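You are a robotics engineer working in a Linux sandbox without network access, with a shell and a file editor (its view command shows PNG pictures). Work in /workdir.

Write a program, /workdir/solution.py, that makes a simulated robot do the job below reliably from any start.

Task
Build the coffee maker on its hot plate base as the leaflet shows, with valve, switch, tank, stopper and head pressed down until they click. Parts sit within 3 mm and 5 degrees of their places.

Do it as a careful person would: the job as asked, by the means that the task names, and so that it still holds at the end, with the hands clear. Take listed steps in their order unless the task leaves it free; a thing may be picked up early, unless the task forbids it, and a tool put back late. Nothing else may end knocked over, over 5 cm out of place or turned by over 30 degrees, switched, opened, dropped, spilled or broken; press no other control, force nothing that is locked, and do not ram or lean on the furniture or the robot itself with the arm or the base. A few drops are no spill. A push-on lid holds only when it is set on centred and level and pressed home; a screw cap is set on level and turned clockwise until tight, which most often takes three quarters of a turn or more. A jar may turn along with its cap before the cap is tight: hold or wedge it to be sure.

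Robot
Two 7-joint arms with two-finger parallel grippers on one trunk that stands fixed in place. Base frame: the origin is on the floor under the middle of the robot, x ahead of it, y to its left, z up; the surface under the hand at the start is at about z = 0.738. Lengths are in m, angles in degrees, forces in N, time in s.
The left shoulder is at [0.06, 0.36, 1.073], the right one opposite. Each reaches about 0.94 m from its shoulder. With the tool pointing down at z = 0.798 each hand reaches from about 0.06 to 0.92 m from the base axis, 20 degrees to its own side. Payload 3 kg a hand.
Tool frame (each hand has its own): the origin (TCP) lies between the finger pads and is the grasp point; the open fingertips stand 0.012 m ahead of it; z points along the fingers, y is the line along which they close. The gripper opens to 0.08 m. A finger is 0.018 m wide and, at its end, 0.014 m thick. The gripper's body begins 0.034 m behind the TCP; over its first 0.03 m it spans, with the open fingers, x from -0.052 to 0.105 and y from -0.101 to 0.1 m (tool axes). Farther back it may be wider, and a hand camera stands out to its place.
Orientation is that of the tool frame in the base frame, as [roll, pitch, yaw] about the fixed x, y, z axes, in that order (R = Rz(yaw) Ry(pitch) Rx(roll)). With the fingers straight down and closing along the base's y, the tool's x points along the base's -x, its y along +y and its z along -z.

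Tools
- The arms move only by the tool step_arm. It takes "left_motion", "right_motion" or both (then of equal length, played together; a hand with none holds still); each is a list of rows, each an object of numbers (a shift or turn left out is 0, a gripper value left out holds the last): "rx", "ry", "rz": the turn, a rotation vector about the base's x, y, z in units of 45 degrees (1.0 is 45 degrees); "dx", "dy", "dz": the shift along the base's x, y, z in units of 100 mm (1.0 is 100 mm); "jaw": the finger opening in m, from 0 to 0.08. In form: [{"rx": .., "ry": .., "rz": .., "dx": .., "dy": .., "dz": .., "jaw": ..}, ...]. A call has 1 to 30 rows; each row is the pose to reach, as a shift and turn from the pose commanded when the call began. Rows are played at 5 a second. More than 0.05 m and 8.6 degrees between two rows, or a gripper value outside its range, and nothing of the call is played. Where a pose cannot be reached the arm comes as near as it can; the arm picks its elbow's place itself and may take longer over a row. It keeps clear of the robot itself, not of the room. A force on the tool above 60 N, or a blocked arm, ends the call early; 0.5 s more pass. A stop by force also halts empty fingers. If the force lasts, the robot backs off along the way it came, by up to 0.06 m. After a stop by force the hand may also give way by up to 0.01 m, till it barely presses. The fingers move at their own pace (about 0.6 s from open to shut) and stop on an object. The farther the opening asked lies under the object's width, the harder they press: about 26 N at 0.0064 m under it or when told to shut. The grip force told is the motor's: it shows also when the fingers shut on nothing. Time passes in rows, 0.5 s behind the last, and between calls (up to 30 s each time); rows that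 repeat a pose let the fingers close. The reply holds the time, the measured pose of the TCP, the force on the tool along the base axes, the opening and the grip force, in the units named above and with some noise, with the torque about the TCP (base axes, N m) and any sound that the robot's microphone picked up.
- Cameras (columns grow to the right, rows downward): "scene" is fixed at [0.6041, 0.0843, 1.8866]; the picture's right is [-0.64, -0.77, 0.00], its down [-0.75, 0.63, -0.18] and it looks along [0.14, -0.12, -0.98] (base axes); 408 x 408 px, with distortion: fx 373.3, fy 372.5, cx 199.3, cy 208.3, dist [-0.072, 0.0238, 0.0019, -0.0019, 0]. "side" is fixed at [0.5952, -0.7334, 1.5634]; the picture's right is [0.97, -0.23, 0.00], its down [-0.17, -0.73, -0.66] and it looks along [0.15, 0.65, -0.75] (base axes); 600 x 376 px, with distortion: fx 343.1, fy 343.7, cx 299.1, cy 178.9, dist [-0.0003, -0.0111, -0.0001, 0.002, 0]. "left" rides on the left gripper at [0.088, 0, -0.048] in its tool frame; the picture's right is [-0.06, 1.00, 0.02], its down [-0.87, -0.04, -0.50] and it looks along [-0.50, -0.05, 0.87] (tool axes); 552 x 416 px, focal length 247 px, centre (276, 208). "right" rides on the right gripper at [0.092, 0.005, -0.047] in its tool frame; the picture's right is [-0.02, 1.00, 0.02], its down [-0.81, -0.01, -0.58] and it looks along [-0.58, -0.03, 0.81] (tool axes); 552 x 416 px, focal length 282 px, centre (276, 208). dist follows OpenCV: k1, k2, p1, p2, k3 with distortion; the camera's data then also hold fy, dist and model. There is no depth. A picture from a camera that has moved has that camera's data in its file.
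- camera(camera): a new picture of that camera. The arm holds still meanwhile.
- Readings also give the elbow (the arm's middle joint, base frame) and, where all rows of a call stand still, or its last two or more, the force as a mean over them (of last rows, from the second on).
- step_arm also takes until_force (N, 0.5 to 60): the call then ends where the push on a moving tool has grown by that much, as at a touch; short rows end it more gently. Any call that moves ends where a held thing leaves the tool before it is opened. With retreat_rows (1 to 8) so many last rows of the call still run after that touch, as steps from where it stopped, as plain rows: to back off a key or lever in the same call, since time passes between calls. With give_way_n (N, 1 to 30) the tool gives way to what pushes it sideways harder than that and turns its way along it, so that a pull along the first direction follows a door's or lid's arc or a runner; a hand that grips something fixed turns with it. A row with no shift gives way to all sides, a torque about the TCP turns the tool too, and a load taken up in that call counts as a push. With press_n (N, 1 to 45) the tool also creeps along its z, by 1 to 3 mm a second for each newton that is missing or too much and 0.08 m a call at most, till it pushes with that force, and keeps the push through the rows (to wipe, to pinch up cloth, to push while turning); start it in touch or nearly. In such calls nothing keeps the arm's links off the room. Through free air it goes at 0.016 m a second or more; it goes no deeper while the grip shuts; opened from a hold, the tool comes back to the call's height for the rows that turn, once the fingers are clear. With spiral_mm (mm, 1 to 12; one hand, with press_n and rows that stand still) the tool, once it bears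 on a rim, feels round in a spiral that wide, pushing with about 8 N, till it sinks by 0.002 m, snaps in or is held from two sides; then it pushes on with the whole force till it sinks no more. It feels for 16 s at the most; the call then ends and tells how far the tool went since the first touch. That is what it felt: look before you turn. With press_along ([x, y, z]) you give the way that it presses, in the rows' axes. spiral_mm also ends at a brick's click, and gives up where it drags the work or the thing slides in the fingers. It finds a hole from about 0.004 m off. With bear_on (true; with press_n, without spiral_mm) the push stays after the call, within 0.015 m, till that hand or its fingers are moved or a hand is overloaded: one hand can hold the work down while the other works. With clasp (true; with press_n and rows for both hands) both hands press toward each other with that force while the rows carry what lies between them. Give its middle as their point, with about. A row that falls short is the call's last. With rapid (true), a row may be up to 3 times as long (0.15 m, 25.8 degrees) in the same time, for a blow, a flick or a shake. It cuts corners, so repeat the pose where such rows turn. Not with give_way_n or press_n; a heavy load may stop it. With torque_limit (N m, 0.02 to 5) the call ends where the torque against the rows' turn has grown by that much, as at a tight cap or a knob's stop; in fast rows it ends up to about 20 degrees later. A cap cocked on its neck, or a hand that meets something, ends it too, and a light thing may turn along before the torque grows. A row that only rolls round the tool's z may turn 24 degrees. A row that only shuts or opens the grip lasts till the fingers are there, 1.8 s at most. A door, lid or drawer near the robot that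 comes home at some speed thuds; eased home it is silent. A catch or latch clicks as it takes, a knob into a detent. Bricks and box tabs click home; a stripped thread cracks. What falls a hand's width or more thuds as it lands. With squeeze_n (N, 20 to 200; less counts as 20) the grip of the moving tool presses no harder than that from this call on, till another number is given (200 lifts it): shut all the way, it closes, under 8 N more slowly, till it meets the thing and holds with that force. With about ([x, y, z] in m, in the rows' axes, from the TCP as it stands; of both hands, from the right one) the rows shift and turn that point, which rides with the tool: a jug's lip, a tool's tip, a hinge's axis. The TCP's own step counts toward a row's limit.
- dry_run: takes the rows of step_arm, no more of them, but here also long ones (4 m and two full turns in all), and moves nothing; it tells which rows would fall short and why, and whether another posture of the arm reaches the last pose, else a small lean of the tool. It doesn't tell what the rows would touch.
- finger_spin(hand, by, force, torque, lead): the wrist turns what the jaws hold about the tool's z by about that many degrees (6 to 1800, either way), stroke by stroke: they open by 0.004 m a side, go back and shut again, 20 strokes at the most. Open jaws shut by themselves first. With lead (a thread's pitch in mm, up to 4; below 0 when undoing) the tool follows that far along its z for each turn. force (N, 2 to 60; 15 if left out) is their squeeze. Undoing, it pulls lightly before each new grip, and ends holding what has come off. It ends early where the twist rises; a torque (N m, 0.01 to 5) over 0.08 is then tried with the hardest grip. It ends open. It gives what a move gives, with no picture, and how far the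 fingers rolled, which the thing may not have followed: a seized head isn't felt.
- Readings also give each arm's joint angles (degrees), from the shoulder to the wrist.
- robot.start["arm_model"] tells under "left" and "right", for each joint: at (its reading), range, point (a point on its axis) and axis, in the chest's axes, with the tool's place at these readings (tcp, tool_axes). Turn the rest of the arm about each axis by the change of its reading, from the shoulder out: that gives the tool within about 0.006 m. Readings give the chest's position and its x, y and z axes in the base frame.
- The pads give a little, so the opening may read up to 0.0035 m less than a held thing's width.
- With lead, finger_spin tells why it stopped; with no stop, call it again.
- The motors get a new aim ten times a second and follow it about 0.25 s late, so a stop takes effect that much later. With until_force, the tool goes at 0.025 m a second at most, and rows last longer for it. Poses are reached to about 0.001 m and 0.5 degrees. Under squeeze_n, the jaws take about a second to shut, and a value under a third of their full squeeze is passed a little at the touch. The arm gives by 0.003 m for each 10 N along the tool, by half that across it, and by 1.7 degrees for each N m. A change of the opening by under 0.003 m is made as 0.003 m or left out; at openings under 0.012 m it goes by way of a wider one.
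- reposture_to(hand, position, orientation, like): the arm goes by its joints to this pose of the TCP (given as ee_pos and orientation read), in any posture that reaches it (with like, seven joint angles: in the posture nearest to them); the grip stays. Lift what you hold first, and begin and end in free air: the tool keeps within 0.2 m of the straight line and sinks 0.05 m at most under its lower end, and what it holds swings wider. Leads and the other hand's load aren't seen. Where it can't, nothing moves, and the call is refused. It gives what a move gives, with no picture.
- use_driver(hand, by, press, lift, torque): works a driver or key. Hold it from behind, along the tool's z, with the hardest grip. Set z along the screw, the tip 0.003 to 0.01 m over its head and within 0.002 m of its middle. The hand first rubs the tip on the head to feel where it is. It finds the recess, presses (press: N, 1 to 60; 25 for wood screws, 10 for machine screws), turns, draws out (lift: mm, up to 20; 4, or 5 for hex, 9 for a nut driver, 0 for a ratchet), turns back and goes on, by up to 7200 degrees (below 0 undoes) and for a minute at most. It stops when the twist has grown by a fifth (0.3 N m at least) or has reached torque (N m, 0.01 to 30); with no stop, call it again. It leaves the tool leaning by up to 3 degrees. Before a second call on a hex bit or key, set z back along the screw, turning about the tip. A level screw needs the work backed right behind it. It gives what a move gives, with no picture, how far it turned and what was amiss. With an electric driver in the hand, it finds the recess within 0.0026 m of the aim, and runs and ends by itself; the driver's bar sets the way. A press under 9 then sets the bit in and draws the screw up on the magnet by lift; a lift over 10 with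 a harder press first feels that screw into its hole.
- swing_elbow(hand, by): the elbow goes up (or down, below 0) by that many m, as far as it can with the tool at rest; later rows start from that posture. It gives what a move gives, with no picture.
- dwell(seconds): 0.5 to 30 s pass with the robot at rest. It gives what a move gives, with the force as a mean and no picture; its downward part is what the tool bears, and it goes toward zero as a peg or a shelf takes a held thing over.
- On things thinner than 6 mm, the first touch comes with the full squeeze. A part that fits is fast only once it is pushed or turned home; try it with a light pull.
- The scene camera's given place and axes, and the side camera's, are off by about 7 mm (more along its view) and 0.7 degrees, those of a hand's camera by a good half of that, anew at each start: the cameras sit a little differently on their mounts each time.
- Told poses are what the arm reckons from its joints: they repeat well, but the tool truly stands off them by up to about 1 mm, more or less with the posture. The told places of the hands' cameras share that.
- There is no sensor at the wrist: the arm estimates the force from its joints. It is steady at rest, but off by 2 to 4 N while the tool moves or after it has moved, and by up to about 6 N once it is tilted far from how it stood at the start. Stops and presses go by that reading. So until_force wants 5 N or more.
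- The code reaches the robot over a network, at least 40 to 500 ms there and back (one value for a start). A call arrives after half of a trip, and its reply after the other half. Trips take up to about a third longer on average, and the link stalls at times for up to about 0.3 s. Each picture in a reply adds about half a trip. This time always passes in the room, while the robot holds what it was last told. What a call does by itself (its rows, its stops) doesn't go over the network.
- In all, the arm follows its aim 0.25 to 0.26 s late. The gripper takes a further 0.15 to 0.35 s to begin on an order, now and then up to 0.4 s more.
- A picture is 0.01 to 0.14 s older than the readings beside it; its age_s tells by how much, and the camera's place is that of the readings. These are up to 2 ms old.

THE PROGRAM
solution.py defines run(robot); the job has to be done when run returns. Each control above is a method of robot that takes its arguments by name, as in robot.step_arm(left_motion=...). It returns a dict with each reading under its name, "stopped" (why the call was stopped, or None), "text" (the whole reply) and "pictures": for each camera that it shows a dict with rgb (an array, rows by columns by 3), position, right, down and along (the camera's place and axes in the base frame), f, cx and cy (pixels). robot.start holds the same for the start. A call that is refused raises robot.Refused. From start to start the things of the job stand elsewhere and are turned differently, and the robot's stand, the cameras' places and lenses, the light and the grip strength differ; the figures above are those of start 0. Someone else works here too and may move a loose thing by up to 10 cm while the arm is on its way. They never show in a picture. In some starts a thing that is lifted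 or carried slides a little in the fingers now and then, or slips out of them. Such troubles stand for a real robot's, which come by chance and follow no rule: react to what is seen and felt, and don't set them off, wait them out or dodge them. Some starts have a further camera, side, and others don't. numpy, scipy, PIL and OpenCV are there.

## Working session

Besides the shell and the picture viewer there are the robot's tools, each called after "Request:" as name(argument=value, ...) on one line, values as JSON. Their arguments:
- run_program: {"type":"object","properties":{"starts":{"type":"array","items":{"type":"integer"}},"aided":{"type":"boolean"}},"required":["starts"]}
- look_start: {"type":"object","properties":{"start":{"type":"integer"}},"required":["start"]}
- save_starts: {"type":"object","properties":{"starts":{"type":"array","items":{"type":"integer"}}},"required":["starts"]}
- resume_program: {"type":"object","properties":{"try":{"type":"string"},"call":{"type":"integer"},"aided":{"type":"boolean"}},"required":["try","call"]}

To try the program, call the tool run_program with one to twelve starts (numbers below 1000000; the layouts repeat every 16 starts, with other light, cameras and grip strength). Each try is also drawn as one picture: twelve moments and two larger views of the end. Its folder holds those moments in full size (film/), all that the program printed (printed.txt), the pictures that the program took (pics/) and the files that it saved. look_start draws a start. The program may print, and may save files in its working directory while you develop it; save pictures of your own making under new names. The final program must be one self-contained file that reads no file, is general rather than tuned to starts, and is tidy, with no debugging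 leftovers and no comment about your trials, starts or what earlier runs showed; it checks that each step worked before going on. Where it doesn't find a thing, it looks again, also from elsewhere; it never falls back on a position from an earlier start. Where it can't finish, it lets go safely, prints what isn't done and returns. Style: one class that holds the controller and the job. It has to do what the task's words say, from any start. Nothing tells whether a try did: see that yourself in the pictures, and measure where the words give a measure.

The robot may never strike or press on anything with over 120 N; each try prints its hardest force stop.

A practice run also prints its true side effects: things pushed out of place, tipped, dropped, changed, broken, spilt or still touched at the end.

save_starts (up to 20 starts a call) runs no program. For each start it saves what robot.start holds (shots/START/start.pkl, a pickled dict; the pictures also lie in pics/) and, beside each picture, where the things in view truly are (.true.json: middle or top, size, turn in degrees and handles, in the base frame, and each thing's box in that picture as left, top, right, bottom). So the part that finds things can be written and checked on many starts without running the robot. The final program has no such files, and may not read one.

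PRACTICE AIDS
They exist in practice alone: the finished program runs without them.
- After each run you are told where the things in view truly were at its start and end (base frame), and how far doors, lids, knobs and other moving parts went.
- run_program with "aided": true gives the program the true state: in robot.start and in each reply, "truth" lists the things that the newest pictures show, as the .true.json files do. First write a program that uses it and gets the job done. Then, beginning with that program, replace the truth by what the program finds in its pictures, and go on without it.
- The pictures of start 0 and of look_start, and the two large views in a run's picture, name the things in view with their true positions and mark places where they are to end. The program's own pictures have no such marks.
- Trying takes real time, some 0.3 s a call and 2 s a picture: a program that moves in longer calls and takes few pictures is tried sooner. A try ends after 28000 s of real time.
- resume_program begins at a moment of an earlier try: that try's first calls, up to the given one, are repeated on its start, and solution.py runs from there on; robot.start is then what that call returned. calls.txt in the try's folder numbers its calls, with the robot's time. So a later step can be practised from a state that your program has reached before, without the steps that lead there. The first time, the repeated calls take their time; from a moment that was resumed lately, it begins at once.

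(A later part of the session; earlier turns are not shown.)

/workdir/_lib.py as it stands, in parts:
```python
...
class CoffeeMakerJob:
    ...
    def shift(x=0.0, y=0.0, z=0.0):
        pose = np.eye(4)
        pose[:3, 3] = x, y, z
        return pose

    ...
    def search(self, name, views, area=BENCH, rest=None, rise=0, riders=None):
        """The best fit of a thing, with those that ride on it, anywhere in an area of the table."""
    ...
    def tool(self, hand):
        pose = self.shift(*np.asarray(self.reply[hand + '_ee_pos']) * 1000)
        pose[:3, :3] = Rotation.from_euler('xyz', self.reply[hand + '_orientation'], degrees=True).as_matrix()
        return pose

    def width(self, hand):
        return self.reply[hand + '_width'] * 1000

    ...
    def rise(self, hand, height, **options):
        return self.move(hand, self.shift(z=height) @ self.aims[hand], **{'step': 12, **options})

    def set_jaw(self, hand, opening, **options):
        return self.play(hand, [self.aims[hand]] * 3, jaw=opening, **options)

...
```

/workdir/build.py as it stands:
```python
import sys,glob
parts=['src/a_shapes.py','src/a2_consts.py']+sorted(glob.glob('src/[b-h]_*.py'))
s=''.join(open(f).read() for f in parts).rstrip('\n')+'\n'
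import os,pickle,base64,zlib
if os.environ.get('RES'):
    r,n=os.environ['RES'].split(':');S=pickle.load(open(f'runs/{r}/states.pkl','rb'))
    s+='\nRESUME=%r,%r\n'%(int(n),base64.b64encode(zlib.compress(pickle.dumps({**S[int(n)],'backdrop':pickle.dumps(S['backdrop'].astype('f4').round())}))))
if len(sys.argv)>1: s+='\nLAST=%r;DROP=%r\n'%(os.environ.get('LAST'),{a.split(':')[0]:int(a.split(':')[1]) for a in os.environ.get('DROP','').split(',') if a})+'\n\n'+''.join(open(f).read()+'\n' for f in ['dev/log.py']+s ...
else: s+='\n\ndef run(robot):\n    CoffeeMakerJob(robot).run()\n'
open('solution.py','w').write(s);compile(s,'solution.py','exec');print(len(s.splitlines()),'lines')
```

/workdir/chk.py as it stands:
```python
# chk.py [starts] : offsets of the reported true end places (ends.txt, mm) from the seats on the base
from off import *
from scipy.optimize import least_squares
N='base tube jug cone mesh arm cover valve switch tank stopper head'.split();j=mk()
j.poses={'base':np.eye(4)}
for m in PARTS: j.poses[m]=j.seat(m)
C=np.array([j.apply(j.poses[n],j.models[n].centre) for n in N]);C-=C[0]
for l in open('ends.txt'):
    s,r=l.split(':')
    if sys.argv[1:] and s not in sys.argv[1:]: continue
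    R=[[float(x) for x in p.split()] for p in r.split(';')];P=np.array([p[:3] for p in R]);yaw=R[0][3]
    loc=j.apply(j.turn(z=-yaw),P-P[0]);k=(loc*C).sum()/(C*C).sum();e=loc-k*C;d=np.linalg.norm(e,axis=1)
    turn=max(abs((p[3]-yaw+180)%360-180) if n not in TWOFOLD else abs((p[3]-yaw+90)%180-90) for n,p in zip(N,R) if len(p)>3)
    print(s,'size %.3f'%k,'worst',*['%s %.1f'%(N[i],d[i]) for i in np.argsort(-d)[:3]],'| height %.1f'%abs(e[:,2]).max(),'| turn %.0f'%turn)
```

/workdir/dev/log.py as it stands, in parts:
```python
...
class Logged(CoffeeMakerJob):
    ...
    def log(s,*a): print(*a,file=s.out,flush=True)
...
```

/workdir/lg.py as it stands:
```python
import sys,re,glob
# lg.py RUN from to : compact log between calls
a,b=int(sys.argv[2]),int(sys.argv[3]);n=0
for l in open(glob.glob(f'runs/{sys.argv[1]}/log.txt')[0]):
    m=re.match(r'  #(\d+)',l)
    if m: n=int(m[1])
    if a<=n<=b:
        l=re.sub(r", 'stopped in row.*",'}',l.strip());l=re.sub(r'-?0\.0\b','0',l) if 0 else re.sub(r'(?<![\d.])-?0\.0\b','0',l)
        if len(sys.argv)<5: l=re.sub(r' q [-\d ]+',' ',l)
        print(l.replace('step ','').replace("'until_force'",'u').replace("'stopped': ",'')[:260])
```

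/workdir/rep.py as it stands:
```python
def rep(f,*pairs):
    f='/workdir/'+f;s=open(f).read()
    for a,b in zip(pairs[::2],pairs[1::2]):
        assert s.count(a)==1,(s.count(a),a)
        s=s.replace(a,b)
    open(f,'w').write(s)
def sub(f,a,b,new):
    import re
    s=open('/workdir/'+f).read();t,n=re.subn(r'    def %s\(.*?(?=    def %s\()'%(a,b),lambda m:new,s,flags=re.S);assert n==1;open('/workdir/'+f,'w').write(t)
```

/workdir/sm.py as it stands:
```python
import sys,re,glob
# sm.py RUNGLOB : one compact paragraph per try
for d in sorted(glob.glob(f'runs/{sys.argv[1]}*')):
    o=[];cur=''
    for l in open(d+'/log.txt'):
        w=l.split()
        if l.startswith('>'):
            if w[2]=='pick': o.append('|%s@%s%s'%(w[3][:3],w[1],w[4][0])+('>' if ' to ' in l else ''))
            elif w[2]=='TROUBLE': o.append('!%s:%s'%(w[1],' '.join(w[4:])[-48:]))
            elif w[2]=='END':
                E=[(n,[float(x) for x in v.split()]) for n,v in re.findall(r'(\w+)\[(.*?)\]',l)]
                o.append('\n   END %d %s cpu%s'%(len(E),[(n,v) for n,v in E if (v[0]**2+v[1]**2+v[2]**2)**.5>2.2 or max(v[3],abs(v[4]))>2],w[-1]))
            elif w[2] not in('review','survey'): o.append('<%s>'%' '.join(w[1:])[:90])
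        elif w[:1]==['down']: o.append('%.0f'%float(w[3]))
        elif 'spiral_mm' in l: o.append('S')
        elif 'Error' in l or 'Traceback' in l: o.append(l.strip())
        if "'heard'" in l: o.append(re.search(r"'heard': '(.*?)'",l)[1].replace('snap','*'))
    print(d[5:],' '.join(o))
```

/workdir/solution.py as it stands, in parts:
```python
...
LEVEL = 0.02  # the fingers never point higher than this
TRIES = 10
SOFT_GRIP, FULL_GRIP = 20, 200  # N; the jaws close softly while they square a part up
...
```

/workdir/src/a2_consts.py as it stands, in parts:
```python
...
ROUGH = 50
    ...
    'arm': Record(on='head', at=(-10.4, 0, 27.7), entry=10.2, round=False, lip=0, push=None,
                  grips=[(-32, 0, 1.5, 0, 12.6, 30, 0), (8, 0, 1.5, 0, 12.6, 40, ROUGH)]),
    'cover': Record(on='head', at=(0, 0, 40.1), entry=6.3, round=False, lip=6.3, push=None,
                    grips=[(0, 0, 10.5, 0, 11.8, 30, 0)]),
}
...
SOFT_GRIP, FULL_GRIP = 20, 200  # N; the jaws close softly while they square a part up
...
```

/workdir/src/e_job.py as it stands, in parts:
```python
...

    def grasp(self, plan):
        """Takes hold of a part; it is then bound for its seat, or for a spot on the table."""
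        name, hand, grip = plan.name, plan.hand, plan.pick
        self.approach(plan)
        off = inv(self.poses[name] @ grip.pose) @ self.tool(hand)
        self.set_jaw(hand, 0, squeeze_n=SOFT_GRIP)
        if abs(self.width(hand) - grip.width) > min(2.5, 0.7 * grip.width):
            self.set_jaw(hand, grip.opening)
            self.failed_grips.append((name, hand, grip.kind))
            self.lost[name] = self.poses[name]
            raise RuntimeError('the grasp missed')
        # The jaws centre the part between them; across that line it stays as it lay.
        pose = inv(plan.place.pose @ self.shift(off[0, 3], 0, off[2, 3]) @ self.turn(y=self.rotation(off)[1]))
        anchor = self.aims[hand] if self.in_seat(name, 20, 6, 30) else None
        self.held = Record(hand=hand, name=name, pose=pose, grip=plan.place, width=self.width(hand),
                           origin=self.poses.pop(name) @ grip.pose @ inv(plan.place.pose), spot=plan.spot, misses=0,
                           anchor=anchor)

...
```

Request:
resume_program(try="036_start154", call=321, aided=true)

```text
start 154: the program ran to its end; ended at 640 s after 28 calls; force stops 0; side effects: none; picture: runs/039_start154/film.png
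truly, at the start (base frame, m): hot plate base middle [0.651, 0.054, 0.755], turned -90.0 degrees; riser tube middle [0.857, 0.046, 0.839], turned -89.0 degrees; steel jug middle [0.776, -0.159, 0.782], turned -79.0 degrees; filter cone middle [0.761, -0.333, 0.764], turned -75.0 degrees; mesh filter middle [0.619, -0.365, 0.762], turned -122.0 degrees; spray arm middle [0.578, -0.161, 0.743], turned -96.0 degrees; top cover middle [0.638, 0.444, 0.748], turned -92.0 degrees; inlet valve middle [0.599, 0.231, 0.755], turned -89.0 degrees; rocker switch middle [0.625, -0.11, 0.749], turned -105.0 degrees; water tank middle [0.746, 0.216, 0.813], turned -84.0 degrees; jug stopper middle [0.672, -0.2, 0.747], turned -72.0 degrees; brew head middle [0.806, 0.463, 0.759], turned -90.0 degrees; leaflet middle [0.96, -0.297, 0.865], turned -88.0 degrees
truly, at the end (base frame, m): hot plate base middle [0.651, 0.054, 0.755], turned -90.0 degrees; riser tube middle [0.65, 0.121, 0.854], turned -151.0 degrees; steel jug middle [0.651, -0.005, 0.818], turned -90.0 degrees; filter cone middle [0.65, 0.016, 0.914], turned -47.0 degrees; mesh filter middle [0.65, 0.015, 0.916], turned -89.0 degrees; spray arm middle [0.578, -0.161, 0.743], turned -96.0 degrees; top cover middle [0.638, 0.444, 0.748], turned -92.0 degrees; inlet valve middle [0.615, 0.121, 0.77], turned -73.0 degrees; rocker switch middle [0.596, -0.031, 0.767], turned -89.0 degrees; water tank middle [0.65, 0.121, 0.847], turned -90.0 degrees; jug stopper middle [0.65, 0.015, 0.868], turned 18.0 degrees; brew head middle [0.651, 0.055, 0.94], turned -90.0 degrees
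Not done: arm, cover
```

```bash
cd /workdir && grep "^>" runs/039*/log.txt | cut -c1-330
```

```text
> 325 review mesh [-1.0 -1.9 0.6 0.3 0.0 0.7] true [-1.2 -2.0 0.7 0.0 1.0] False
> 325 nudge mesh
> 346 review mesh [-0.3 -0.7 0.9 0.2 -0.1 0.4] true [-0.2 -1.0 0.7 0.0 1.0] False
> 349 END switch[1.1 0.7 0.6 0.0 1.0] valve[0.3 -0.9 0.6 0.0 0.0] tube[0.1 -1.0 0.9 0.0 0.0] tank[0.1 -0.9 1.1 0.0 0.0] jug[-0.1 0.0 0.6 0.0 0.0] stopper[-0.2 -1.0 0.1 0.0 0.0] head[0.2 0.1 1.2 0.0 0.0] cone[-1.2 -1.0 0.8 0.0 0.0] mesh[-0.2 -1.0 0.7 0.0 1.0] cpu 2
```

```bash
cd /workdir && python3 build.py && md5sum solution.py && rm -rf src_bak5 && cp -r src src_bak5
```

```text
1746 lines
67466f6fd07e8bf75fab3df3226d2b02  solution.py
```

Request:
run_program(starts=[204,205,206,207,208,209])

```text
start 204: the program ran to its end; ended at 809 s after 372 calls; force stops 1, the hardest at 60 N; side effects: none; picture: runs/040_start204/film.png
truly, at the start (base frame, m): hot plate base middle [0.748, 0.018, 0.752], turned -102.0 degrees; riser tube middle [0.88, 0.041, 0.838], turned -89.0 degrees; steel jug middle [0.811, -0.203, 0.779], turned -94.0 degrees; filter cone middle [0.783, -0.335, 0.761], turned -95.0 degrees; mesh filter middle [0.644, -0.38, 0.759], turned -66.0 degrees; spray arm middle [0.594, -0.217, 0.74], turned -83.0 degrees; top cover middle [0.722, 0.46, 0.745], turned -87.0 degrees; inlet valve middle [0.624, 0.228, 0.752], turned -89.0 degrees; rocker switch middle [0.605, 0.009, 0.746], turned -89.0 degrees; water tank middle [0.81, 0.179, 0.812], turned -96.0 degrees; jug stopper middle [0.667, -0.251, 0.744], turned -82.0 degrees; brew head middle [0.908, 0.381, 0.756], turned -97.0 degrees
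truly, at the end (base frame, m): hot plate base middle [0.747, 0.019, 0.752], turned -103.0 degrees; riser tube middle [0.762, 0.086, 0.853], turned -59.0 degrees; steel jug middle [0.733, -0.04, 0.816], turned -103.0 degrees; filter cone middle [0.738, -0.02, 0.915], turned -45.0 degrees; mesh filter middle [0.737, -0.02, 0.917], turned -103.0 degrees; spray arm middle [0.749, 0.031, 0.953], turned -103.0 degrees; top cover middle [0.747, 0.02, 0.971], turned -103.0 degrees; inlet valve middle [0.727, 0.094, 0.767], turned 63.0 degrees; rocker switch middle [0.672, -0.053, 0.764], turned -102.0 degrees; water tank middle [0.762, 0.086, 0.846], turned -103.0 degrees; jug stopper middle [0.738, -0.02, 0.867], turned 25.0 degrees; brew head middle [0.747, 0.02, 0.941], turned -103.0 degrees
The coffee maker is built.

start 205: the program ran to its end; ended at 768 s after 394 calls; force stops 0; side effects: none; picture: runs/040_start205/film.png
truly, at the start (base frame, m): hot plate base middle [0.698, 0.102, 0.756], turned -103.0 degrees; riser tube middle [0.849, 0.106, 0.838], turned -84.0 degrees; steel jug middle [0.821, -0.3, 0.782], turned -9.0 degrees; filter cone middle [0.767, -0.114, 0.764], turned -70.0 degrees; mesh filter middle [0.632, -0.321, 0.762], turned -108.0 degrees; spray arm middle [0.59, -0.127, 0.744], turned -85.0 degrees; top cover middle [0.599, 0.434, 0.749], turned -81.0 degrees; inlet valve middle [0.576, 0.269, 0.756], turned -84.0 degrees; rocker switch middle [0.643, -0.086, 0.75], turned -87.0 degrees; water tank middle [0.752, 0.26, 0.813], turned -98.0 degrees; jug stopper middle [0.663, -0.153, 0.748], turned -72.0 degrees; brew head middle [0.768, 0.478, 0.759], turned -76.0 degrees
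truly, at the end (base frame, m): hot plate base middle [0.698, 0.104, 0.756], turned -102.0 degrees; riser tube middle [0.712, 0.168, 0.852], turned -36.0 degrees; steel jug middle [0.686, 0.048, 0.817], turned -102.0 degrees; filter cone middle [0.691, 0.066, 0.911], turned -127.0 degrees; mesh filter middle [0.691, 0.067, 0.913], turned -101.0 degrees; spray arm middle [0.7, 0.115, 0.948], turned -101.0 degrees; top cover middle [0.699, 0.105, 0.965], turned -102.0 degrees; inlet valve middle [0.678, 0.175, 0.77], turned 84.0 degrees; rocker switch middle [0.627, 0.035, 0.768], turned -102.0 degrees; water tank middle [0.712, 0.168, 0.845], turned -102.0 degrees; jug stopper middle [0.69, 0.067, 0.866], turned -9.0 degrees; brew head middle [0.699, 0.105, 0.936], turned -102.0 degrees
The coffee maker is built.

start 206: the program ran to its end; ended at 956 s after 506 calls; force stops 1, the hardest at 60 N; side effects: none; picture: runs/040_start206/film.png
truly, at the start (base frame, m): hot plate base middle [0.658, 0.182, 0.753], turned -74.0 degrees; riser tube middle [0.842, 0.238, 0.837], turned -77.0 degrees; steel jug middle [0.841, 0.008, 0.779], turned -52.0 degrees; filter cone middle [0.827, -0.153, 0.761], turned -63.0 degrees; mesh filter middle [0.687, -0.197, 0.759], turned -97.0 degrees; spray arm middle [0.645, -0.037, 0.74], turned -101.0 degrees; top cover middle [0.546, 0.558, 0.746], turned -94.0 degrees; inlet valve middle [0.551, 0.364, 0.752], turned -77.0 degrees; rocker switch middle [0.722, 0.054, 0.747], turned -118.0 degrees; water tank middle [0.685, 0.371, 0.811], turned -76.0 degrees; jug stopper middle [0.712, -0.047, 0.744], turned -92.0 degrees; brew head middle [0.799, 0.522, 0.756], turned -77.0 degrees
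truly, at the end (base frame, m): hot plate base middle [0.658, 0.182, 0.753], turned -74.0 degrees; riser tube middle [0.639, 0.247, 0.852], turned -152.0 degrees; steel jug middle [0.675, 0.123, 0.816], turned -74.0 degrees; filter cone middle [0.669, 0.144, 0.913], turned -91.0 degrees; mesh filter middle [0.67, 0.145, 0.915], turned -74.0 degrees; spray arm middle [0.655, 0.193, 0.951], turned -74.0 degrees; top cover middle [0.658, 0.183, 0.969], turned -73.0 degrees; inlet valve middle [0.605, 0.237, 0.767], turned -61.0 degrees; rocker switch middle [0.628, 0.084, 0.765], turned -74.0 degrees; water tank middle [0.639, 0.247, 0.845], turned -74.0 degrees; jug stopper middle [0.67, 0.143, 0.867], turned 14.0 degrees; brew head middle [0.658, 0.183, 0.939], turned -73.0 degrees
The coffee maker is built.

start 207: the program ran to its end; ended at 705 s after 398 calls; force stops 0; side effects: none; picture: runs/040_start207/film.png
truly, at the start (base frame, m): hot plate base middle [0.738, -0.037, 0.76], turned -68.0 degrees; riser tube middle [0.892, -0.026, 0.841], turned -94.0 degrees; steel jug middle [0.787, -0.232, 0.785], turned -93.0 degrees; filter cone middle [0.734, -0.427, 0.768], turned -88.0 degrees; mesh filter middle [0.602, -0.372, 0.766], turned -102.0 degrees; spray arm middle [0.607, -0.218, 0.748], turned -104.0 degrees; top cover middle [0.73, 0.404, 0.753], turned -90.0 degrees; inlet valve middle [0.65, 0.18, 0.759], turned -94.0 degrees; rocker switch middle [0.619, -0.12, 0.754], turned -77.0 degrees; water tank middle [0.806, 0.146, 0.816], turned -122.0 degrees; jug stopper middle [0.689, -0.276, 0.751], turned -116.0 degrees; brew head middle [0.917, 0.325, 0.763], turned -94.0 degrees
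truly, at the end (base frame, m): hot plate base middle [0.737, -0.037, 0.76], turned -68.0 degrees; riser tube middle [0.713, 0.023, 0.855], turned -11.0 degrees; steel jug middle [0.757, -0.09, 0.82], turned -68.0 degrees; filter cone middle [0.751, -0.072, 0.913], turned -37.0 degrees; mesh filter middle [0.75, -0.072, 0.915], turned -68.0 degrees; spray arm middle [0.733, -0.027, 0.95], turned -68.0 degrees; top cover middle [0.736, -0.036, 0.967], turned -68.0 degrees; inlet valve middle [0.681, 0.011, 0.774], turned -88.0 degrees; rocker switch middle [0.716, -0.133, 0.771], turned -68.0 degrees; water tank middle [0.713, 0.023, 0.848], turned -68.0 degrees; jug stopper middle [0.75, -0.072, 0.869], turned -48.0 degrees; brew head middle [0.736, -0.036, 0.938], turned -68.0 degrees
jug: the jug is not where it was
The coffee maker is built.

start 208: the program ran to its end; ended at 743 s after 425 calls; force stops 0; side effects: none; picture: runs/040_start208/film.png
truly, at the start (base frame, m): hot plate base middle [0.697, -0.018, 0.758], turned -119.0 degrees; riser tube middle [0.888, -0.022, 0.838], turned -94.0 degrees; steel jug middle [0.799, -0.245, 0.783], turned -102.0 degrees; filter cone middle [0.679, -0.442, 0.766], turned -107.0 degrees; mesh filter middle [0.793, -0.401, 0.764], turned -62.0 degrees; spray arm middle [0.595, -0.197, 0.746], turned -93.0 degrees; top cover middle [0.684, 0.353, 0.751], turned -107.0 degrees; inlet valve middle [0.646, 0.185, 0.757], turned -94.0 degrees; rocker switch middle [0.741, -0.187, 0.752], turned -115.0 degrees; water tank middle [0.813, 0.187, 0.813], turned -71.0 degrees; jug stopper middle [0.67, -0.276, 0.749], turned -114.0 degrees; brew head middle [0.862, 0.367, 0.761], turned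 -83.0 degrees; leaflet middle [1.025, -0.294, 0.875], turned -86.0 degrees
truly, at the end (base frame, m): hot plate base middle [0.695, -0.019, 0.758], turned -118.0 degrees; riser tube middle [0.726, 0.038, 0.852], turned -17.0 degrees; steel jug middle [0.668, -0.068, 0.818], turned -118.0 degrees; filter cone middle [0.678, -0.051, 0.91], turned -121.0 degrees; mesh filter middle [0.677, -0.052, 0.912], turned -118.0 degrees; spray arm middle [0.701, -0.009, 0.946], turned -118.0 degrees; top cover middle [0.696, -0.017, 0.963], turned -118.0 degrees; rocker switch middle [0.61, -0.065, 0.769], turned -118.0 degrees; water tank middle [0.726, 0.038, 0.845], turned -118.0 degrees; jug stopper middle [0.677, -0.051, 0.866], turned -112.0 degrees; brew head middle [0.696, -0.018, 0.935], turned -118.0 degrees
cone: the cone is not where it was
cover: the cover slipped out
The coffee maker is built.

start 209: the program ran to its end; ended at 406 s after 206 calls; force stops 0; side effects: none; picture: runs/040_start209/film.png
truly, at the start (base frame, m): hot plate base middle [0.701, 0.149, 0.76], turned -69.0 degrees; riser tube middle [0.877, 0.175, 0.842], turned -82.0 degrees; steel jug middle [0.801, -0.027, 0.786], turned -68.0 degrees; filter cone middle [0.817, -0.235, 0.768], turned -110.0 degrees; mesh filter middle [0.697, -0.259, 0.766], turned -92.0 degrees; spray arm middle [0.624, -0.059, 0.748], turned -78.0 degrees; top cover middle [0.618, 0.512, 0.753], turned -56.0 degrees; inlet valve middle [0.597, 0.327, 0.759], turned -82.0 degrees; rocker switch middle [0.696, -0.015, 0.754], turned -73.0 degrees; water tank middle [0.756, 0.354, 0.817], turned -77.0 degrees; jug stopper middle [0.717, -0.13, 0.752], turned -88.0 degrees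; brew head middle [0.828, 0.538, 0.763], turned -90.0 degrees
truly, at the end (base frame, m): hot plate base middle [0.701, 0.149, 0.76], turned -69.0 degrees; riser tube middle [0.877, 0.175, 0.842], turned -82.0 degrees; steel jug middle [0.801, -0.027, 0.786], turned -68.0 degrees; filter cone middle [0.817, -0.235, 0.768], turned -110.0 degrees; mesh filter middle [0.697, -0.259, 0.766], turned -92.0 degrees; spray arm middle [0.624, -0.059, 0.748], turned -78.0 degrees; top cover middle [0.618, 0.512, 0.753], turned -56.0 degrees; inlet valve middle [0.597, 0.327, 0.759], turned -82.0 degrees; rocker switch middle [0.697, -0.014, 0.754], turned -73.0 degrees; water tank middle [0.756, 0.354, 0.817], turned -77.0 degrees; jug stopper middle [0.717, -0.13, 0.752], turned -88.0 degrees; brew head middle [0.828, 0.538, 0.763], turned -90.0 degrees
switch: the grasp missed
switch: the grasp missed
switch: the grasp missed
switch: the grasp missed
switch: the grasp missed
switch: the grasp missed
switch: the grasp missed
switch: the grasp missed
switch: the grasp missed
switch: the grasp missed
Not done: switch, valve, tube, tank, jug, stopper, head, cone, mesh, arm, cover
```

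```bash
cd /workdir && export OMP_NUM_THREADS=1; cat >> ends.txt <<'E'
204: 747 19 752 -103;762 86 853;733 -40 816 -103;738 -20 915;737 -20 917 -103;749 31 953 -103;747 20 971 -103;727 94 767;672 -53 764 -102;762 86 846 -103;738 -20 867;747 20 941 -103
205: 698 104 756 -102;712 168 852;686 48 817 -102;691 66 911;691 67 913 -101;700 115 948 -101;699 105 965 -102;678 175 770;627 35 768 -102;712 168 845 -102;690 67 866;699 105 936 -102
206: 658 182 753 -74;639 247 852;675 123 816 -74;669 144 913;670 145 915 -74;655 193 951 -74;658 183 969 -73;605 237 767;628 84 765 -74;639 247 845 -74;670 143 867;658 183 939 -73
207: 737 -37 760 -68;713 23 855;757 -90 820 -68;751 -72 913;750 -72 915 -68;733 -27 950 -68;736 -36 967 -68;681 11 774;716 -133 771 -68;713 23 848 -68;750 -72 869;736 -36 938 -68
208: 695 -19 758 -118;726 38 852;668 -68 818 -118;678 -51 910;677 -52 912 -118;701 -9 946 -118;696 -17 963 -118;nan nan nan;610 -65 769 -118;726 38 845 -118;677 -51 866;696 -18 935 -118
E
sed -i 's/k=(loc\*C).sum()\/(C\*C).sum();e=loc-k\*C;/k=np.nansum(loc*C)\/np.nansum(C*C+0*loc);e=np.nan_to_num(loc-k*C);/' chk.py; python3 chk.py 204 205 206 207 208; LAST=switch python3 build.py dev/x3.py; sed -i 's/^TRIES = 10/TRIES = 2/' solution.py
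```

```text
204 size 1.025 worst mesh 1.0 stopper 1.0 switch 0.9 | height 1.0 | turn 1
205 size 0.976 worst mesh 1.1 cone 1.1 switch 1.0 | height 0.8 | turn 1
206 size 1.009 worst jug 1.6 mesh 1.6 stopper 1.4 | height 0.6 | turn 1
207 size 0.966 worst switch 1.6 jug 1.5 stopper 1.3 | height 0.4 | turn 0
208 size 0.958 worst cone 1.4 stopper 1.3 jug 1.2 | height 0.6 | turn 0
1837 lines
```

Request:
run_program(starts=[209], aided=true)

```text
start 209: the program ran to its end; ended at 148 s after 63 calls; force stops 0; side effects: none; picture: runs/041_start209/film.png
truly, at the start (base frame, m): hot plate base middle [0.701, 0.149, 0.76], turned -69.0 degrees; riser tube middle [0.877, 0.175, 0.842], turned -82.0 degrees; steel jug middle [0.801, -0.027, 0.786], turned -68.0 degrees; filter cone middle [0.817, -0.235, 0.768], turned -110.0 degrees; mesh filter middle [0.697, -0.259, 0.766], turned -92.0 degrees; spray arm middle [0.624, -0.059, 0.748], turned -78.0 degrees; top cover middle [0.618, 0.512, 0.753], turned -56.0 degrees; inlet valve middle [0.597, 0.327, 0.759], turned -82.0 degrees; rocker switch middle [0.696, -0.015, 0.754], turned -73.0 degrees; water tank middle [0.756, 0.354, 0.817], turned -77.0 degrees; jug stopper middle [0.717, -0.13, 0.752], turned -88.0 degrees; brew head middle [0.828, 0.538, 0.763], turned -90.0 degrees
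truly, at the end (base frame, m): hot plate base middle [0.701, 0.149, 0.76], turned -69.0 degrees; riser tube middle [0.877, 0.175, 0.842], turned -82.0 degrees; steel jug middle [0.801, -0.027, 0.786], turned -68.0 degrees; filter cone middle [0.817, -0.235, 0.768], turned -110.0 degrees; mesh filter middle [0.697, -0.259, 0.766], turned -92.0 degrees; spray arm middle [0.624, -0.059, 0.748], turned -78.0 degrees; top cover middle [0.618, 0.512, 0.753], turned -56.0 degrees; inlet valve middle [0.597, 0.327, 0.759], turned -82.0 degrees; rocker switch middle [0.696, -0.015, 0.754], turned -73.0 degrees; water tank middle [0.756, 0.354, 0.817], turned -77.0 degrees; jug stopper middle [0.717, -0.13, 0.752], turned -88.0 degrees; brew head middle [0.828, 0.538, 0.763], turned -90.0 degrees
switch: the grasp missed
switch: the grasp missed
Not done: switch, valve, tube, tank, jug, stopper, head, cone, mesh, arm, cover
```

```bash
cd /workdir && python3 lg.py 041_start209 32 56 | cut -c1-140 | grep -v "^search"
```

```text
#32 repo r 1 [0 0 0]  -> [470.5 -419.6 1108.0] F [-0.6 0 -2.7] w79.9 g0 
sight_tube tube 1.00 247 [0.1 0 0 0 -0.1 0]
> 32 survey scale 0.983/0.981 table 739.2/740
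> 32 pick switch left 7 [0 -0.5 32.1 7.9 -7.9 89.8]
#33 l 17 [226.3 -435.2 -276.5]  -> [696.3 -15.6 831.5] F [1.3 -0.4 -1.9] w28.1 g0 
#34 cam left
sight_part switch 0.96 173 [-1.6 0.5 0 0 0 -0.5]
sight_part switch 0.96 174 [-0.1 0 0 0 0 -0.2]
#35 l 6 [0 1.7 -32.0]  -> [696.6 -13.4 799.2] F [1.7 0 -2.2] w28.1 g0 
#36 cam left
sight_part switch 0.97 176 [0.2 0.4 0 0 0 0.1]
sight_part switch 0.96 346 [-0.1 -0.1 0 0 0 0]
#37 l 3 [0.2 -0.1 -4.0]  -> [696.4 -13.4 795.6] F [1.5 1.5 -1.5] w28.1 g0 
#38 l 8 [0 0 -21.5] {u: 8} -> [696.5 -13.2 774.3] F [1.6 -0.8 -0.6] w28.1 g0 
#39 l 3 [0.3 -0.4 -2.8] {u: 8} -> [697.4 -13.9 771.4] F [1.4 -0.5 -1.4] w28.1 g0 
#40 l 3 [0 0 0] {'squeeze_n': 20} -> [697.3 -13.8 771.2] F [1.4 -0.3 -2.0] w21.9 g18 
#41 l 3 [0 0 0]  -> [697.3 -13.8 771.2] F [1.5 -0.5 -2.3] w28.1 g0 
> 41 TROUBLE switch the grasp missed
#42 l 7 [0 0 40.0]  -> [697.3 -14.2 811.0] F [1.0 -0.5 -2.3] w28.1 g0 
#43 l 17 [-227.2 434.2 298.2]  -> [469.3 420.3 1109.4] F [0.3 -0.8 -1.8] w28.1 g0 
#44 repo l 1 [0 0 0]  -> [469.5 420.2 1109.4] F [0.3 -0.9 -1.8] w28.1 g0 
#45 r 12 [141.9 273.9 -164.1]  -> [612.0 -145.6 943.7] F [0.5 0.3 -1.8] w79.9 g0 
#46 cam right
#47 r 8 [4.6 159.6 8.1]  -> [616.0 13.1 952.2] F [1.2 0.4 1.0] w79.9 g0 
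#48 cam right
#49 r 7 [-99.8 -99.5 -50.5]  -> [516.6 -86.5 901.4] F [1.8 1.6 -1.7] w79.9 g0 
#50 cam right
> 50 true switch [696.0 -15.0 754.0] 0 seen [697.9 -14.8 752.8] 0
> 50 pick switch right 8 [0 -0.5 32.1 7.9 -7.9 89.8]
#51 r 10 [180.1 70.6 -70.2]  -> [696.6 -16.1 830.5] F [1.3 1.6 -2.6] w28.6 g0 
#52 cam right
sight_part switch 0.96 175 [0.3 -0.2 0 0 0 1.8]
sight_part switch 0.96 173 [0 0 0 0 0 0.7]
#53 r 6 [-0.2 -0.4 -32.0]  -> [696.7 -15.9 799.3] F [2.1 0.9 -0.9] w28.6 g0 
#54 cam right
sight_part switch 0.97 174 [-0.2 0.3 0 0 0 0.5]
sight_part switch 0.96 351 [0.1 -0.1 0 0 0 0.1]
#55 r 3 [0.1 0.2 -4.0]  -> [697.0 -15.9 795.8] F [1.7 2.4 -2.5] w28.6 g0 
#56 r 8 [0 0 -21.5] {u: 8} -> [696.5 -16.1 773.7] F [1.6 1.3 -0.5] w28.6 g0 
```

```bash
cd /workdir; cat > gw.py <<'E'
import glob,re,numpy as np
W={}
for d in sorted(glob.glob('runs/02[89]*')+glob.glob('runs/03[68]*')):
    k=1
    for l in open(d+'/log.txt'):
        if 'survey scale' in l: k=float(re.search(r'scale ([\d.]+)',l)[1]);t=re.search(r'table ([\d.]+)/(\d+)',l);W.setdefault('table',[]).append(float(t[1])-float(t[2]))
        if l.startswith('>') and l.split()[2] in('pick','nudge'): n=l.split()[3]
        if "'squeeze_n': 20}" in l: W.setdefault(n,[]).append(float(re.search(r' w(-?[\d.]+)',l)[1])/k)
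for n,v in W.items(): print(n,len(v),np.percentile(v,[0,10,50,90,100]).round(1))
E
python3 gw.py
```

```text
table 21 [-0.8 -0.5  0.2  1.2  1.6]
switch 23 [12.2 13.4 17.9 18.1 18.1]
valve 21 [13.5 13.8 13.9 14.  14.1]
tube 20 [9.4 9.5 9.6 9.9 9.9]
tank 23 [64.2 64.4 64.6 64.8 64.9]
jug 31 [ 5.3  5.9 15.6 15.8 15.9]
stopper 29 [22.1 22.2 22.5 22.6 23. ]
head 25 [2.8 3.  6.8 6.9 7. ]
cone 27 [0.  2.4 3.3 3.6 9.7]
mesh 25 [6.7 6.7 7.  7.4 7.8]
arm 30 [13.1 13.1 13.2 13.3 13.3]
cover 25 [13.1 13.1 13.4 13.6 13.6]
```

```bash
cd /workdir && python3 - <<'E'
from rep import *
rep('src/e_job.py',
'''    def grasp(self, plan):
''','''    def close_on(self, hand, grip):
        """Shuts the jaws till they hold the grip's width; fingertips that catch on a wider ledge go a little higher."""
        for _ in range(3):
            self.set_jaw(hand, 0, squeeze_n=SOFT_GRIP)
            excess = self.width(hand) - grip.width
            if abs(excess) < min(2.5, 0.7 * grip.width):
                return True
            self.set_jaw(hand, grip.opening)
            if excess < 0:
                break
            self.rise(hand, 1)
        return False

    def grasp(self, plan):
''',
'''        off = inv(self.poses[name] @ grip.pose) @ self.tool(hand)
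        self.set_jaw(hand, 0, squeeze_n=SOFT_GRIP)
        if abs(self.width(hand) - grip.width) > min(2.5, 0.7 * grip.width):
            self.set_jaw(hand, grip.opening)
''','''        tool, aim = self.tool(hand), self.aims[hand]
        if not self.close_on(hand, grip):
''',
'''        # The jaws centre the part between them; across that line it stays as it lay.
''','''        # The jaws centre the part between them; across that line it stays as it lay.
        off = inv(self.poses[name] @ grip.pose) @ self.shift(z=(self.aims[hand] - aim)[2, 3]) @ tool
''')
rep('src/a2_consts.py',"(-32, 0, 1.5, 0, 12.6, 30, 0), (8, 0, 1.5, 0, 12.6, 40, ROUGH)","(-32, 0, 1.5, 0, 13, 30, 0), (8, 0, 1.5, 0, 13, 40, ROUGH)","(0, 0, 10.5, 0, 11.8, 30, 0)","(0, 0, 10.5, 0, 13, 30, 0)")
E
python3 build.py dev/x3.py; awk 'length>120' src/*.py
```

```text
1849 lines
        for p,yaw,tilt in [((.68,-.16,1.05),-70,0),((.6,-.28,1.08),0,15),((.62,-.02,1.03),0,10),((.70,-.08,1.03),90,0),((.70,0,1.02),180,-20),((.76,-.28,1.06),180,-25)]:
            x.last=robot.reposture_to(hand=h,position=[.48,-.38,1.1],orientation=[180,0,180],like=[0,-20,0,135,0,65,0]); x.cmd[h]=x.meas(h)
```

Request:
run_program(starts=[209], aided=true)

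```text
start 209: the program ran to its end; ended at 747 s after 393 calls; force stops 1, the hardest at 60 N; side effects: none; picture: runs/042_start209/film.png
truly, at the start (base frame, m): hot plate base middle [0.701, 0.149, 0.76], turned -69.0 degrees; riser tube middle [0.877, 0.175, 0.842], turned -82.0 degrees; steel jug middle [0.801, -0.027, 0.786], turned -68.0 degrees; filter cone middle [0.817, -0.235, 0.768], turned -110.0 degrees; mesh filter middle [0.697, -0.259, 0.766], turned -92.0 degrees; spray arm middle [0.624, -0.059, 0.748], turned -78.0 degrees; top cover middle [0.618, 0.512, 0.753], turned -56.0 degrees; inlet valve middle [0.597, 0.327, 0.759], turned -82.0 degrees; rocker switch middle [0.696, -0.015, 0.754], turned -73.0 degrees; water tank middle [0.756, 0.354, 0.817], turned -77.0 degrees; jug stopper middle [0.717, -0.13, 0.752], turned -88.0 degrees; brew head middle [0.828, 0.538, 0.763], turned -90.0 degrees
truly, at the end (base frame, m): hot plate base middle [0.7, 0.15, 0.76], turned -69.0 degrees; riser tube middle [0.676, 0.212, 0.856], turned -135.0 degrees; steel jug middle [0.72, 0.096, 0.821], turned -68.0 degrees; filter cone middle [0.714, 0.114, 0.916], turned -40.0 degrees; mesh filter middle [0.715, 0.114, 0.918], turned -69.0 degrees; spray arm middle [0.695, 0.161, 0.953], turned -69.0 degrees; top cover middle [0.7, 0.151, 0.97], turned -69.0 degrees; inlet valve middle [0.644, 0.199, 0.775], turned -61.0 degrees; rocker switch middle [0.678, 0.053, 0.772], turned -68.0 degrees; water tank middle [0.676, 0.212, 0.85], turned -69.0 degrees; jug stopper middle [0.713, 0.114, 0.871], turned 39.0 degrees; brew head middle [0.699, 0.151, 0.941], turned -69.0 degrees
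The coffee maker is built.
```

```bash
cd /workdir && python3 lg.py 042_start209 39 46 | cut -c1-110; python3 sm.py 042
```

```text
#39 l 3 [0.1 0.1 -2.2] {u: 8} -> [697.0 -13.9 771.1] F [0.1 -0.5 -0.4] w28.1 g0 
#40 l 3 [0 0 0] {'squeeze_n': 20} -> [697.0 -13.9 771.1] F [0.1 -0.5 -0.4] w21.9 g18 
#41 l 3 [0 0 0]  -> [697.0 -13.9 771.1] F [0.1 -0.5 -0.4] w28.1 g0 
#42 l 3 [0 0 1.0]  -> [696.8 -13.8 772.2] F [0.7 -0.4 -0.7] w28.1 g0 
#43 l 3 [0 0 0] {'squeeze_n': 20} -> [696.8 -13.8 772.2] F [0.7 -0.4 -0.8] w17.8 g18 
#44 l 3 [0 0 0] {'squeeze_n': 200} -> [696.8 -13.8 772.2] F [0.7 -0.4 -0.9] w17.3 g45 
#45 l 8 [0 0 60.0]  -> [697.7 -14.0 832.4] F [0.3 -0.2 -1.9] w17.3 g46 
#46 cam left
check_grip switch 1.00 92 [0.1 0.1 -0.2 0 0.1 0]
042_start209 |swi@32l 2 * |val@64l 12 9 * |tub@97l -0 |tan@123l 172 2 * |jug@157r 1 |sto@185r 0 * |hea@216l 1 * |con@254r 3 |mes@281r> |mes@301l -0 |arm@329l -0 -0 |cov@356l -0 
   END 11 [] cpu64
```

```bash
cd /workdir; python3 - <<'E'
import glob,re
for d in sorted(glob.glob('runs/0[234]*')):
    try: L=open(d+'/log.txt').read().split('\n')
    except: continue
    n='';prev=[]
    for l in L:
        if l.startswith('>') and l.split()[2] in('pick','nudge'): n=l.split()[3]
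        if l.startswith('  #') and ' step ' in l:
            prev.append(re.sub(r' q .*','',l).strip().replace('step ',''))
            if 'passed its limit' in l: print(d[5:],n,re.search(r'limit at (\d+)',l)[1],'snap' if 'snap' in l else '','\n   ',prev[-2],'\n   ',prev[-1])
E
```

```text
020_start130 jug 136  
    #192 r 3 [0.0 -0.4 -2.6] {'until_force': 8} -> [749.1 -54.1 848.9] F [-1.3 1.8 1.0] w25.2 g0 
    #193 r 3 [0.0 0.0 0.0]  -> [749.5 -55.0 848.7] F [-5.8 -3.0 20.4] w14.8 g46Traceback (most recent call last):
  File "<stdin>", line 10, in <module>
IndexError: list index out of range
```

```bash
cd /workdir && cat > fs.py <<'E'
import glob,re
for d in sorted(glob.glob('runs/0[2-9]*')):
    try: L=open(d+'/log.txt').read().split('\n')
    except OSError: continue
    n='';prev=['']
    for l in L:
        if l.startswith('>') and l.split()[2] in('pick','nudge'): n=l.split()[3]
        if l.startswith('  #') and ' step ' in l:
            prev.append(re.sub(r' q .*','',l).strip().replace('step ',''))
            if 'passed its limit' in l: print(d[5:],n,re.search(r'limit at (\d+)',l)[1],'snap' if 'snap' in l else '','\n   ',prev[-2],'\n   ',prev[-1])
E
python3 fs.py | tail -n +4
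```

```text
021_start130  60  
     
    #194 r 3 [0.0 0.0 0.0]  -> [749.3 -54.1 849.9] F [-3.4 0.0 7.1] w14.6 g46
028_start123 valve 60 snap 
    #95 r 7 [-1.0 -0.7 -5.0]  -> [694.3 96.4 793.6] F [-1.4 -3.0 12.6] w13.8 g43 
    #96 r 7 [-1.1 -0.7 -5.0]  -> [694.0 96.1 790.3] F [0.3 -1.6 1.6] w13.8 g42
028_start125 head 60  
    #221 l 3 [0.1 -0.6 -2.6] {'until_force': 8} -> [763.4 498.9 762.8] F [-1.9 0.4 3.3] w16.6 g0 
    #222 l 3 [0.0 0.0 0.0] {'squeeze_n': 20} -> [762.4 498.4 762.5] F [-1.6 0.4 5.5] w6.8 g4
028_start125 head 60  
    #223 l 3 [0.0 0.0 0.0] {'squeeze_n': 200} -> [762.3 498.3 762.6] F [-0.5 -0.7 1.4] w6.8 g64 
    #224 l 8 [0.0 0.0 60.0]  -> [762.1 498.3 762.6] F [-2.2 -0.2 -0.4] w6.8 g63
031_start135 switch 60  
    #126 l 7 [-1.3 0.7 -5.0]  -> [581.2 14.5 779.9] F [-11.4 2.1 45.7] w80.0 g0 
    #127 l 6 [-1.6 0.7 -3.1]  -> [580.4 14.6 779.3] F [-11.7 1.6 47.8] w80.0 g0
038_start154 cone 60  
    #304 r 14 [0.0 0.0 -52.9] {'until_force': 6} -> [628.7 52.8 944.0] F [0.1 -0.5 1.9] w2.3 g66 
    #305 r 3 [0.0 0.0 1.2]  -> [628.7 52.8 943.9] F [0.1 -0.3 2.4] w2.3 g66
038_start202 tank 60  
    #147 l 7 [-0.2 0.2 -5.0]  -> [690.2 123.2 894.1] F [4.0 -0.1 28.5] w64.4 g27 
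    #148 l 7 [-0.3 0.3 -5.0]  -> [690.9 123.4 892.0] F [0.0 -1.2 2.4] w64.4 g27
042_start209 head 60  
    #226 l 3 [0.0 0.0 0.0] {'squeeze_n': 20} -> [828.5 561.3 767.1] F [-0.3 -0.3 2.8] w6.7 g22 
    #227 l 3 [0.0 0.0 0.0] {'squeeze_n': 200} -> [828.6 561.5 767.1] F [0.1 -0.3 3.7] w6.7 g21
```

```bash
cd /workdir && python3 build.py && md5sum solution.py && rm -rf src_bak5 && cp -r src src_bak5
```

```text
1758 lines
df0b53c8b5abb8e05ae17a6b63cc9012  solution.py
```

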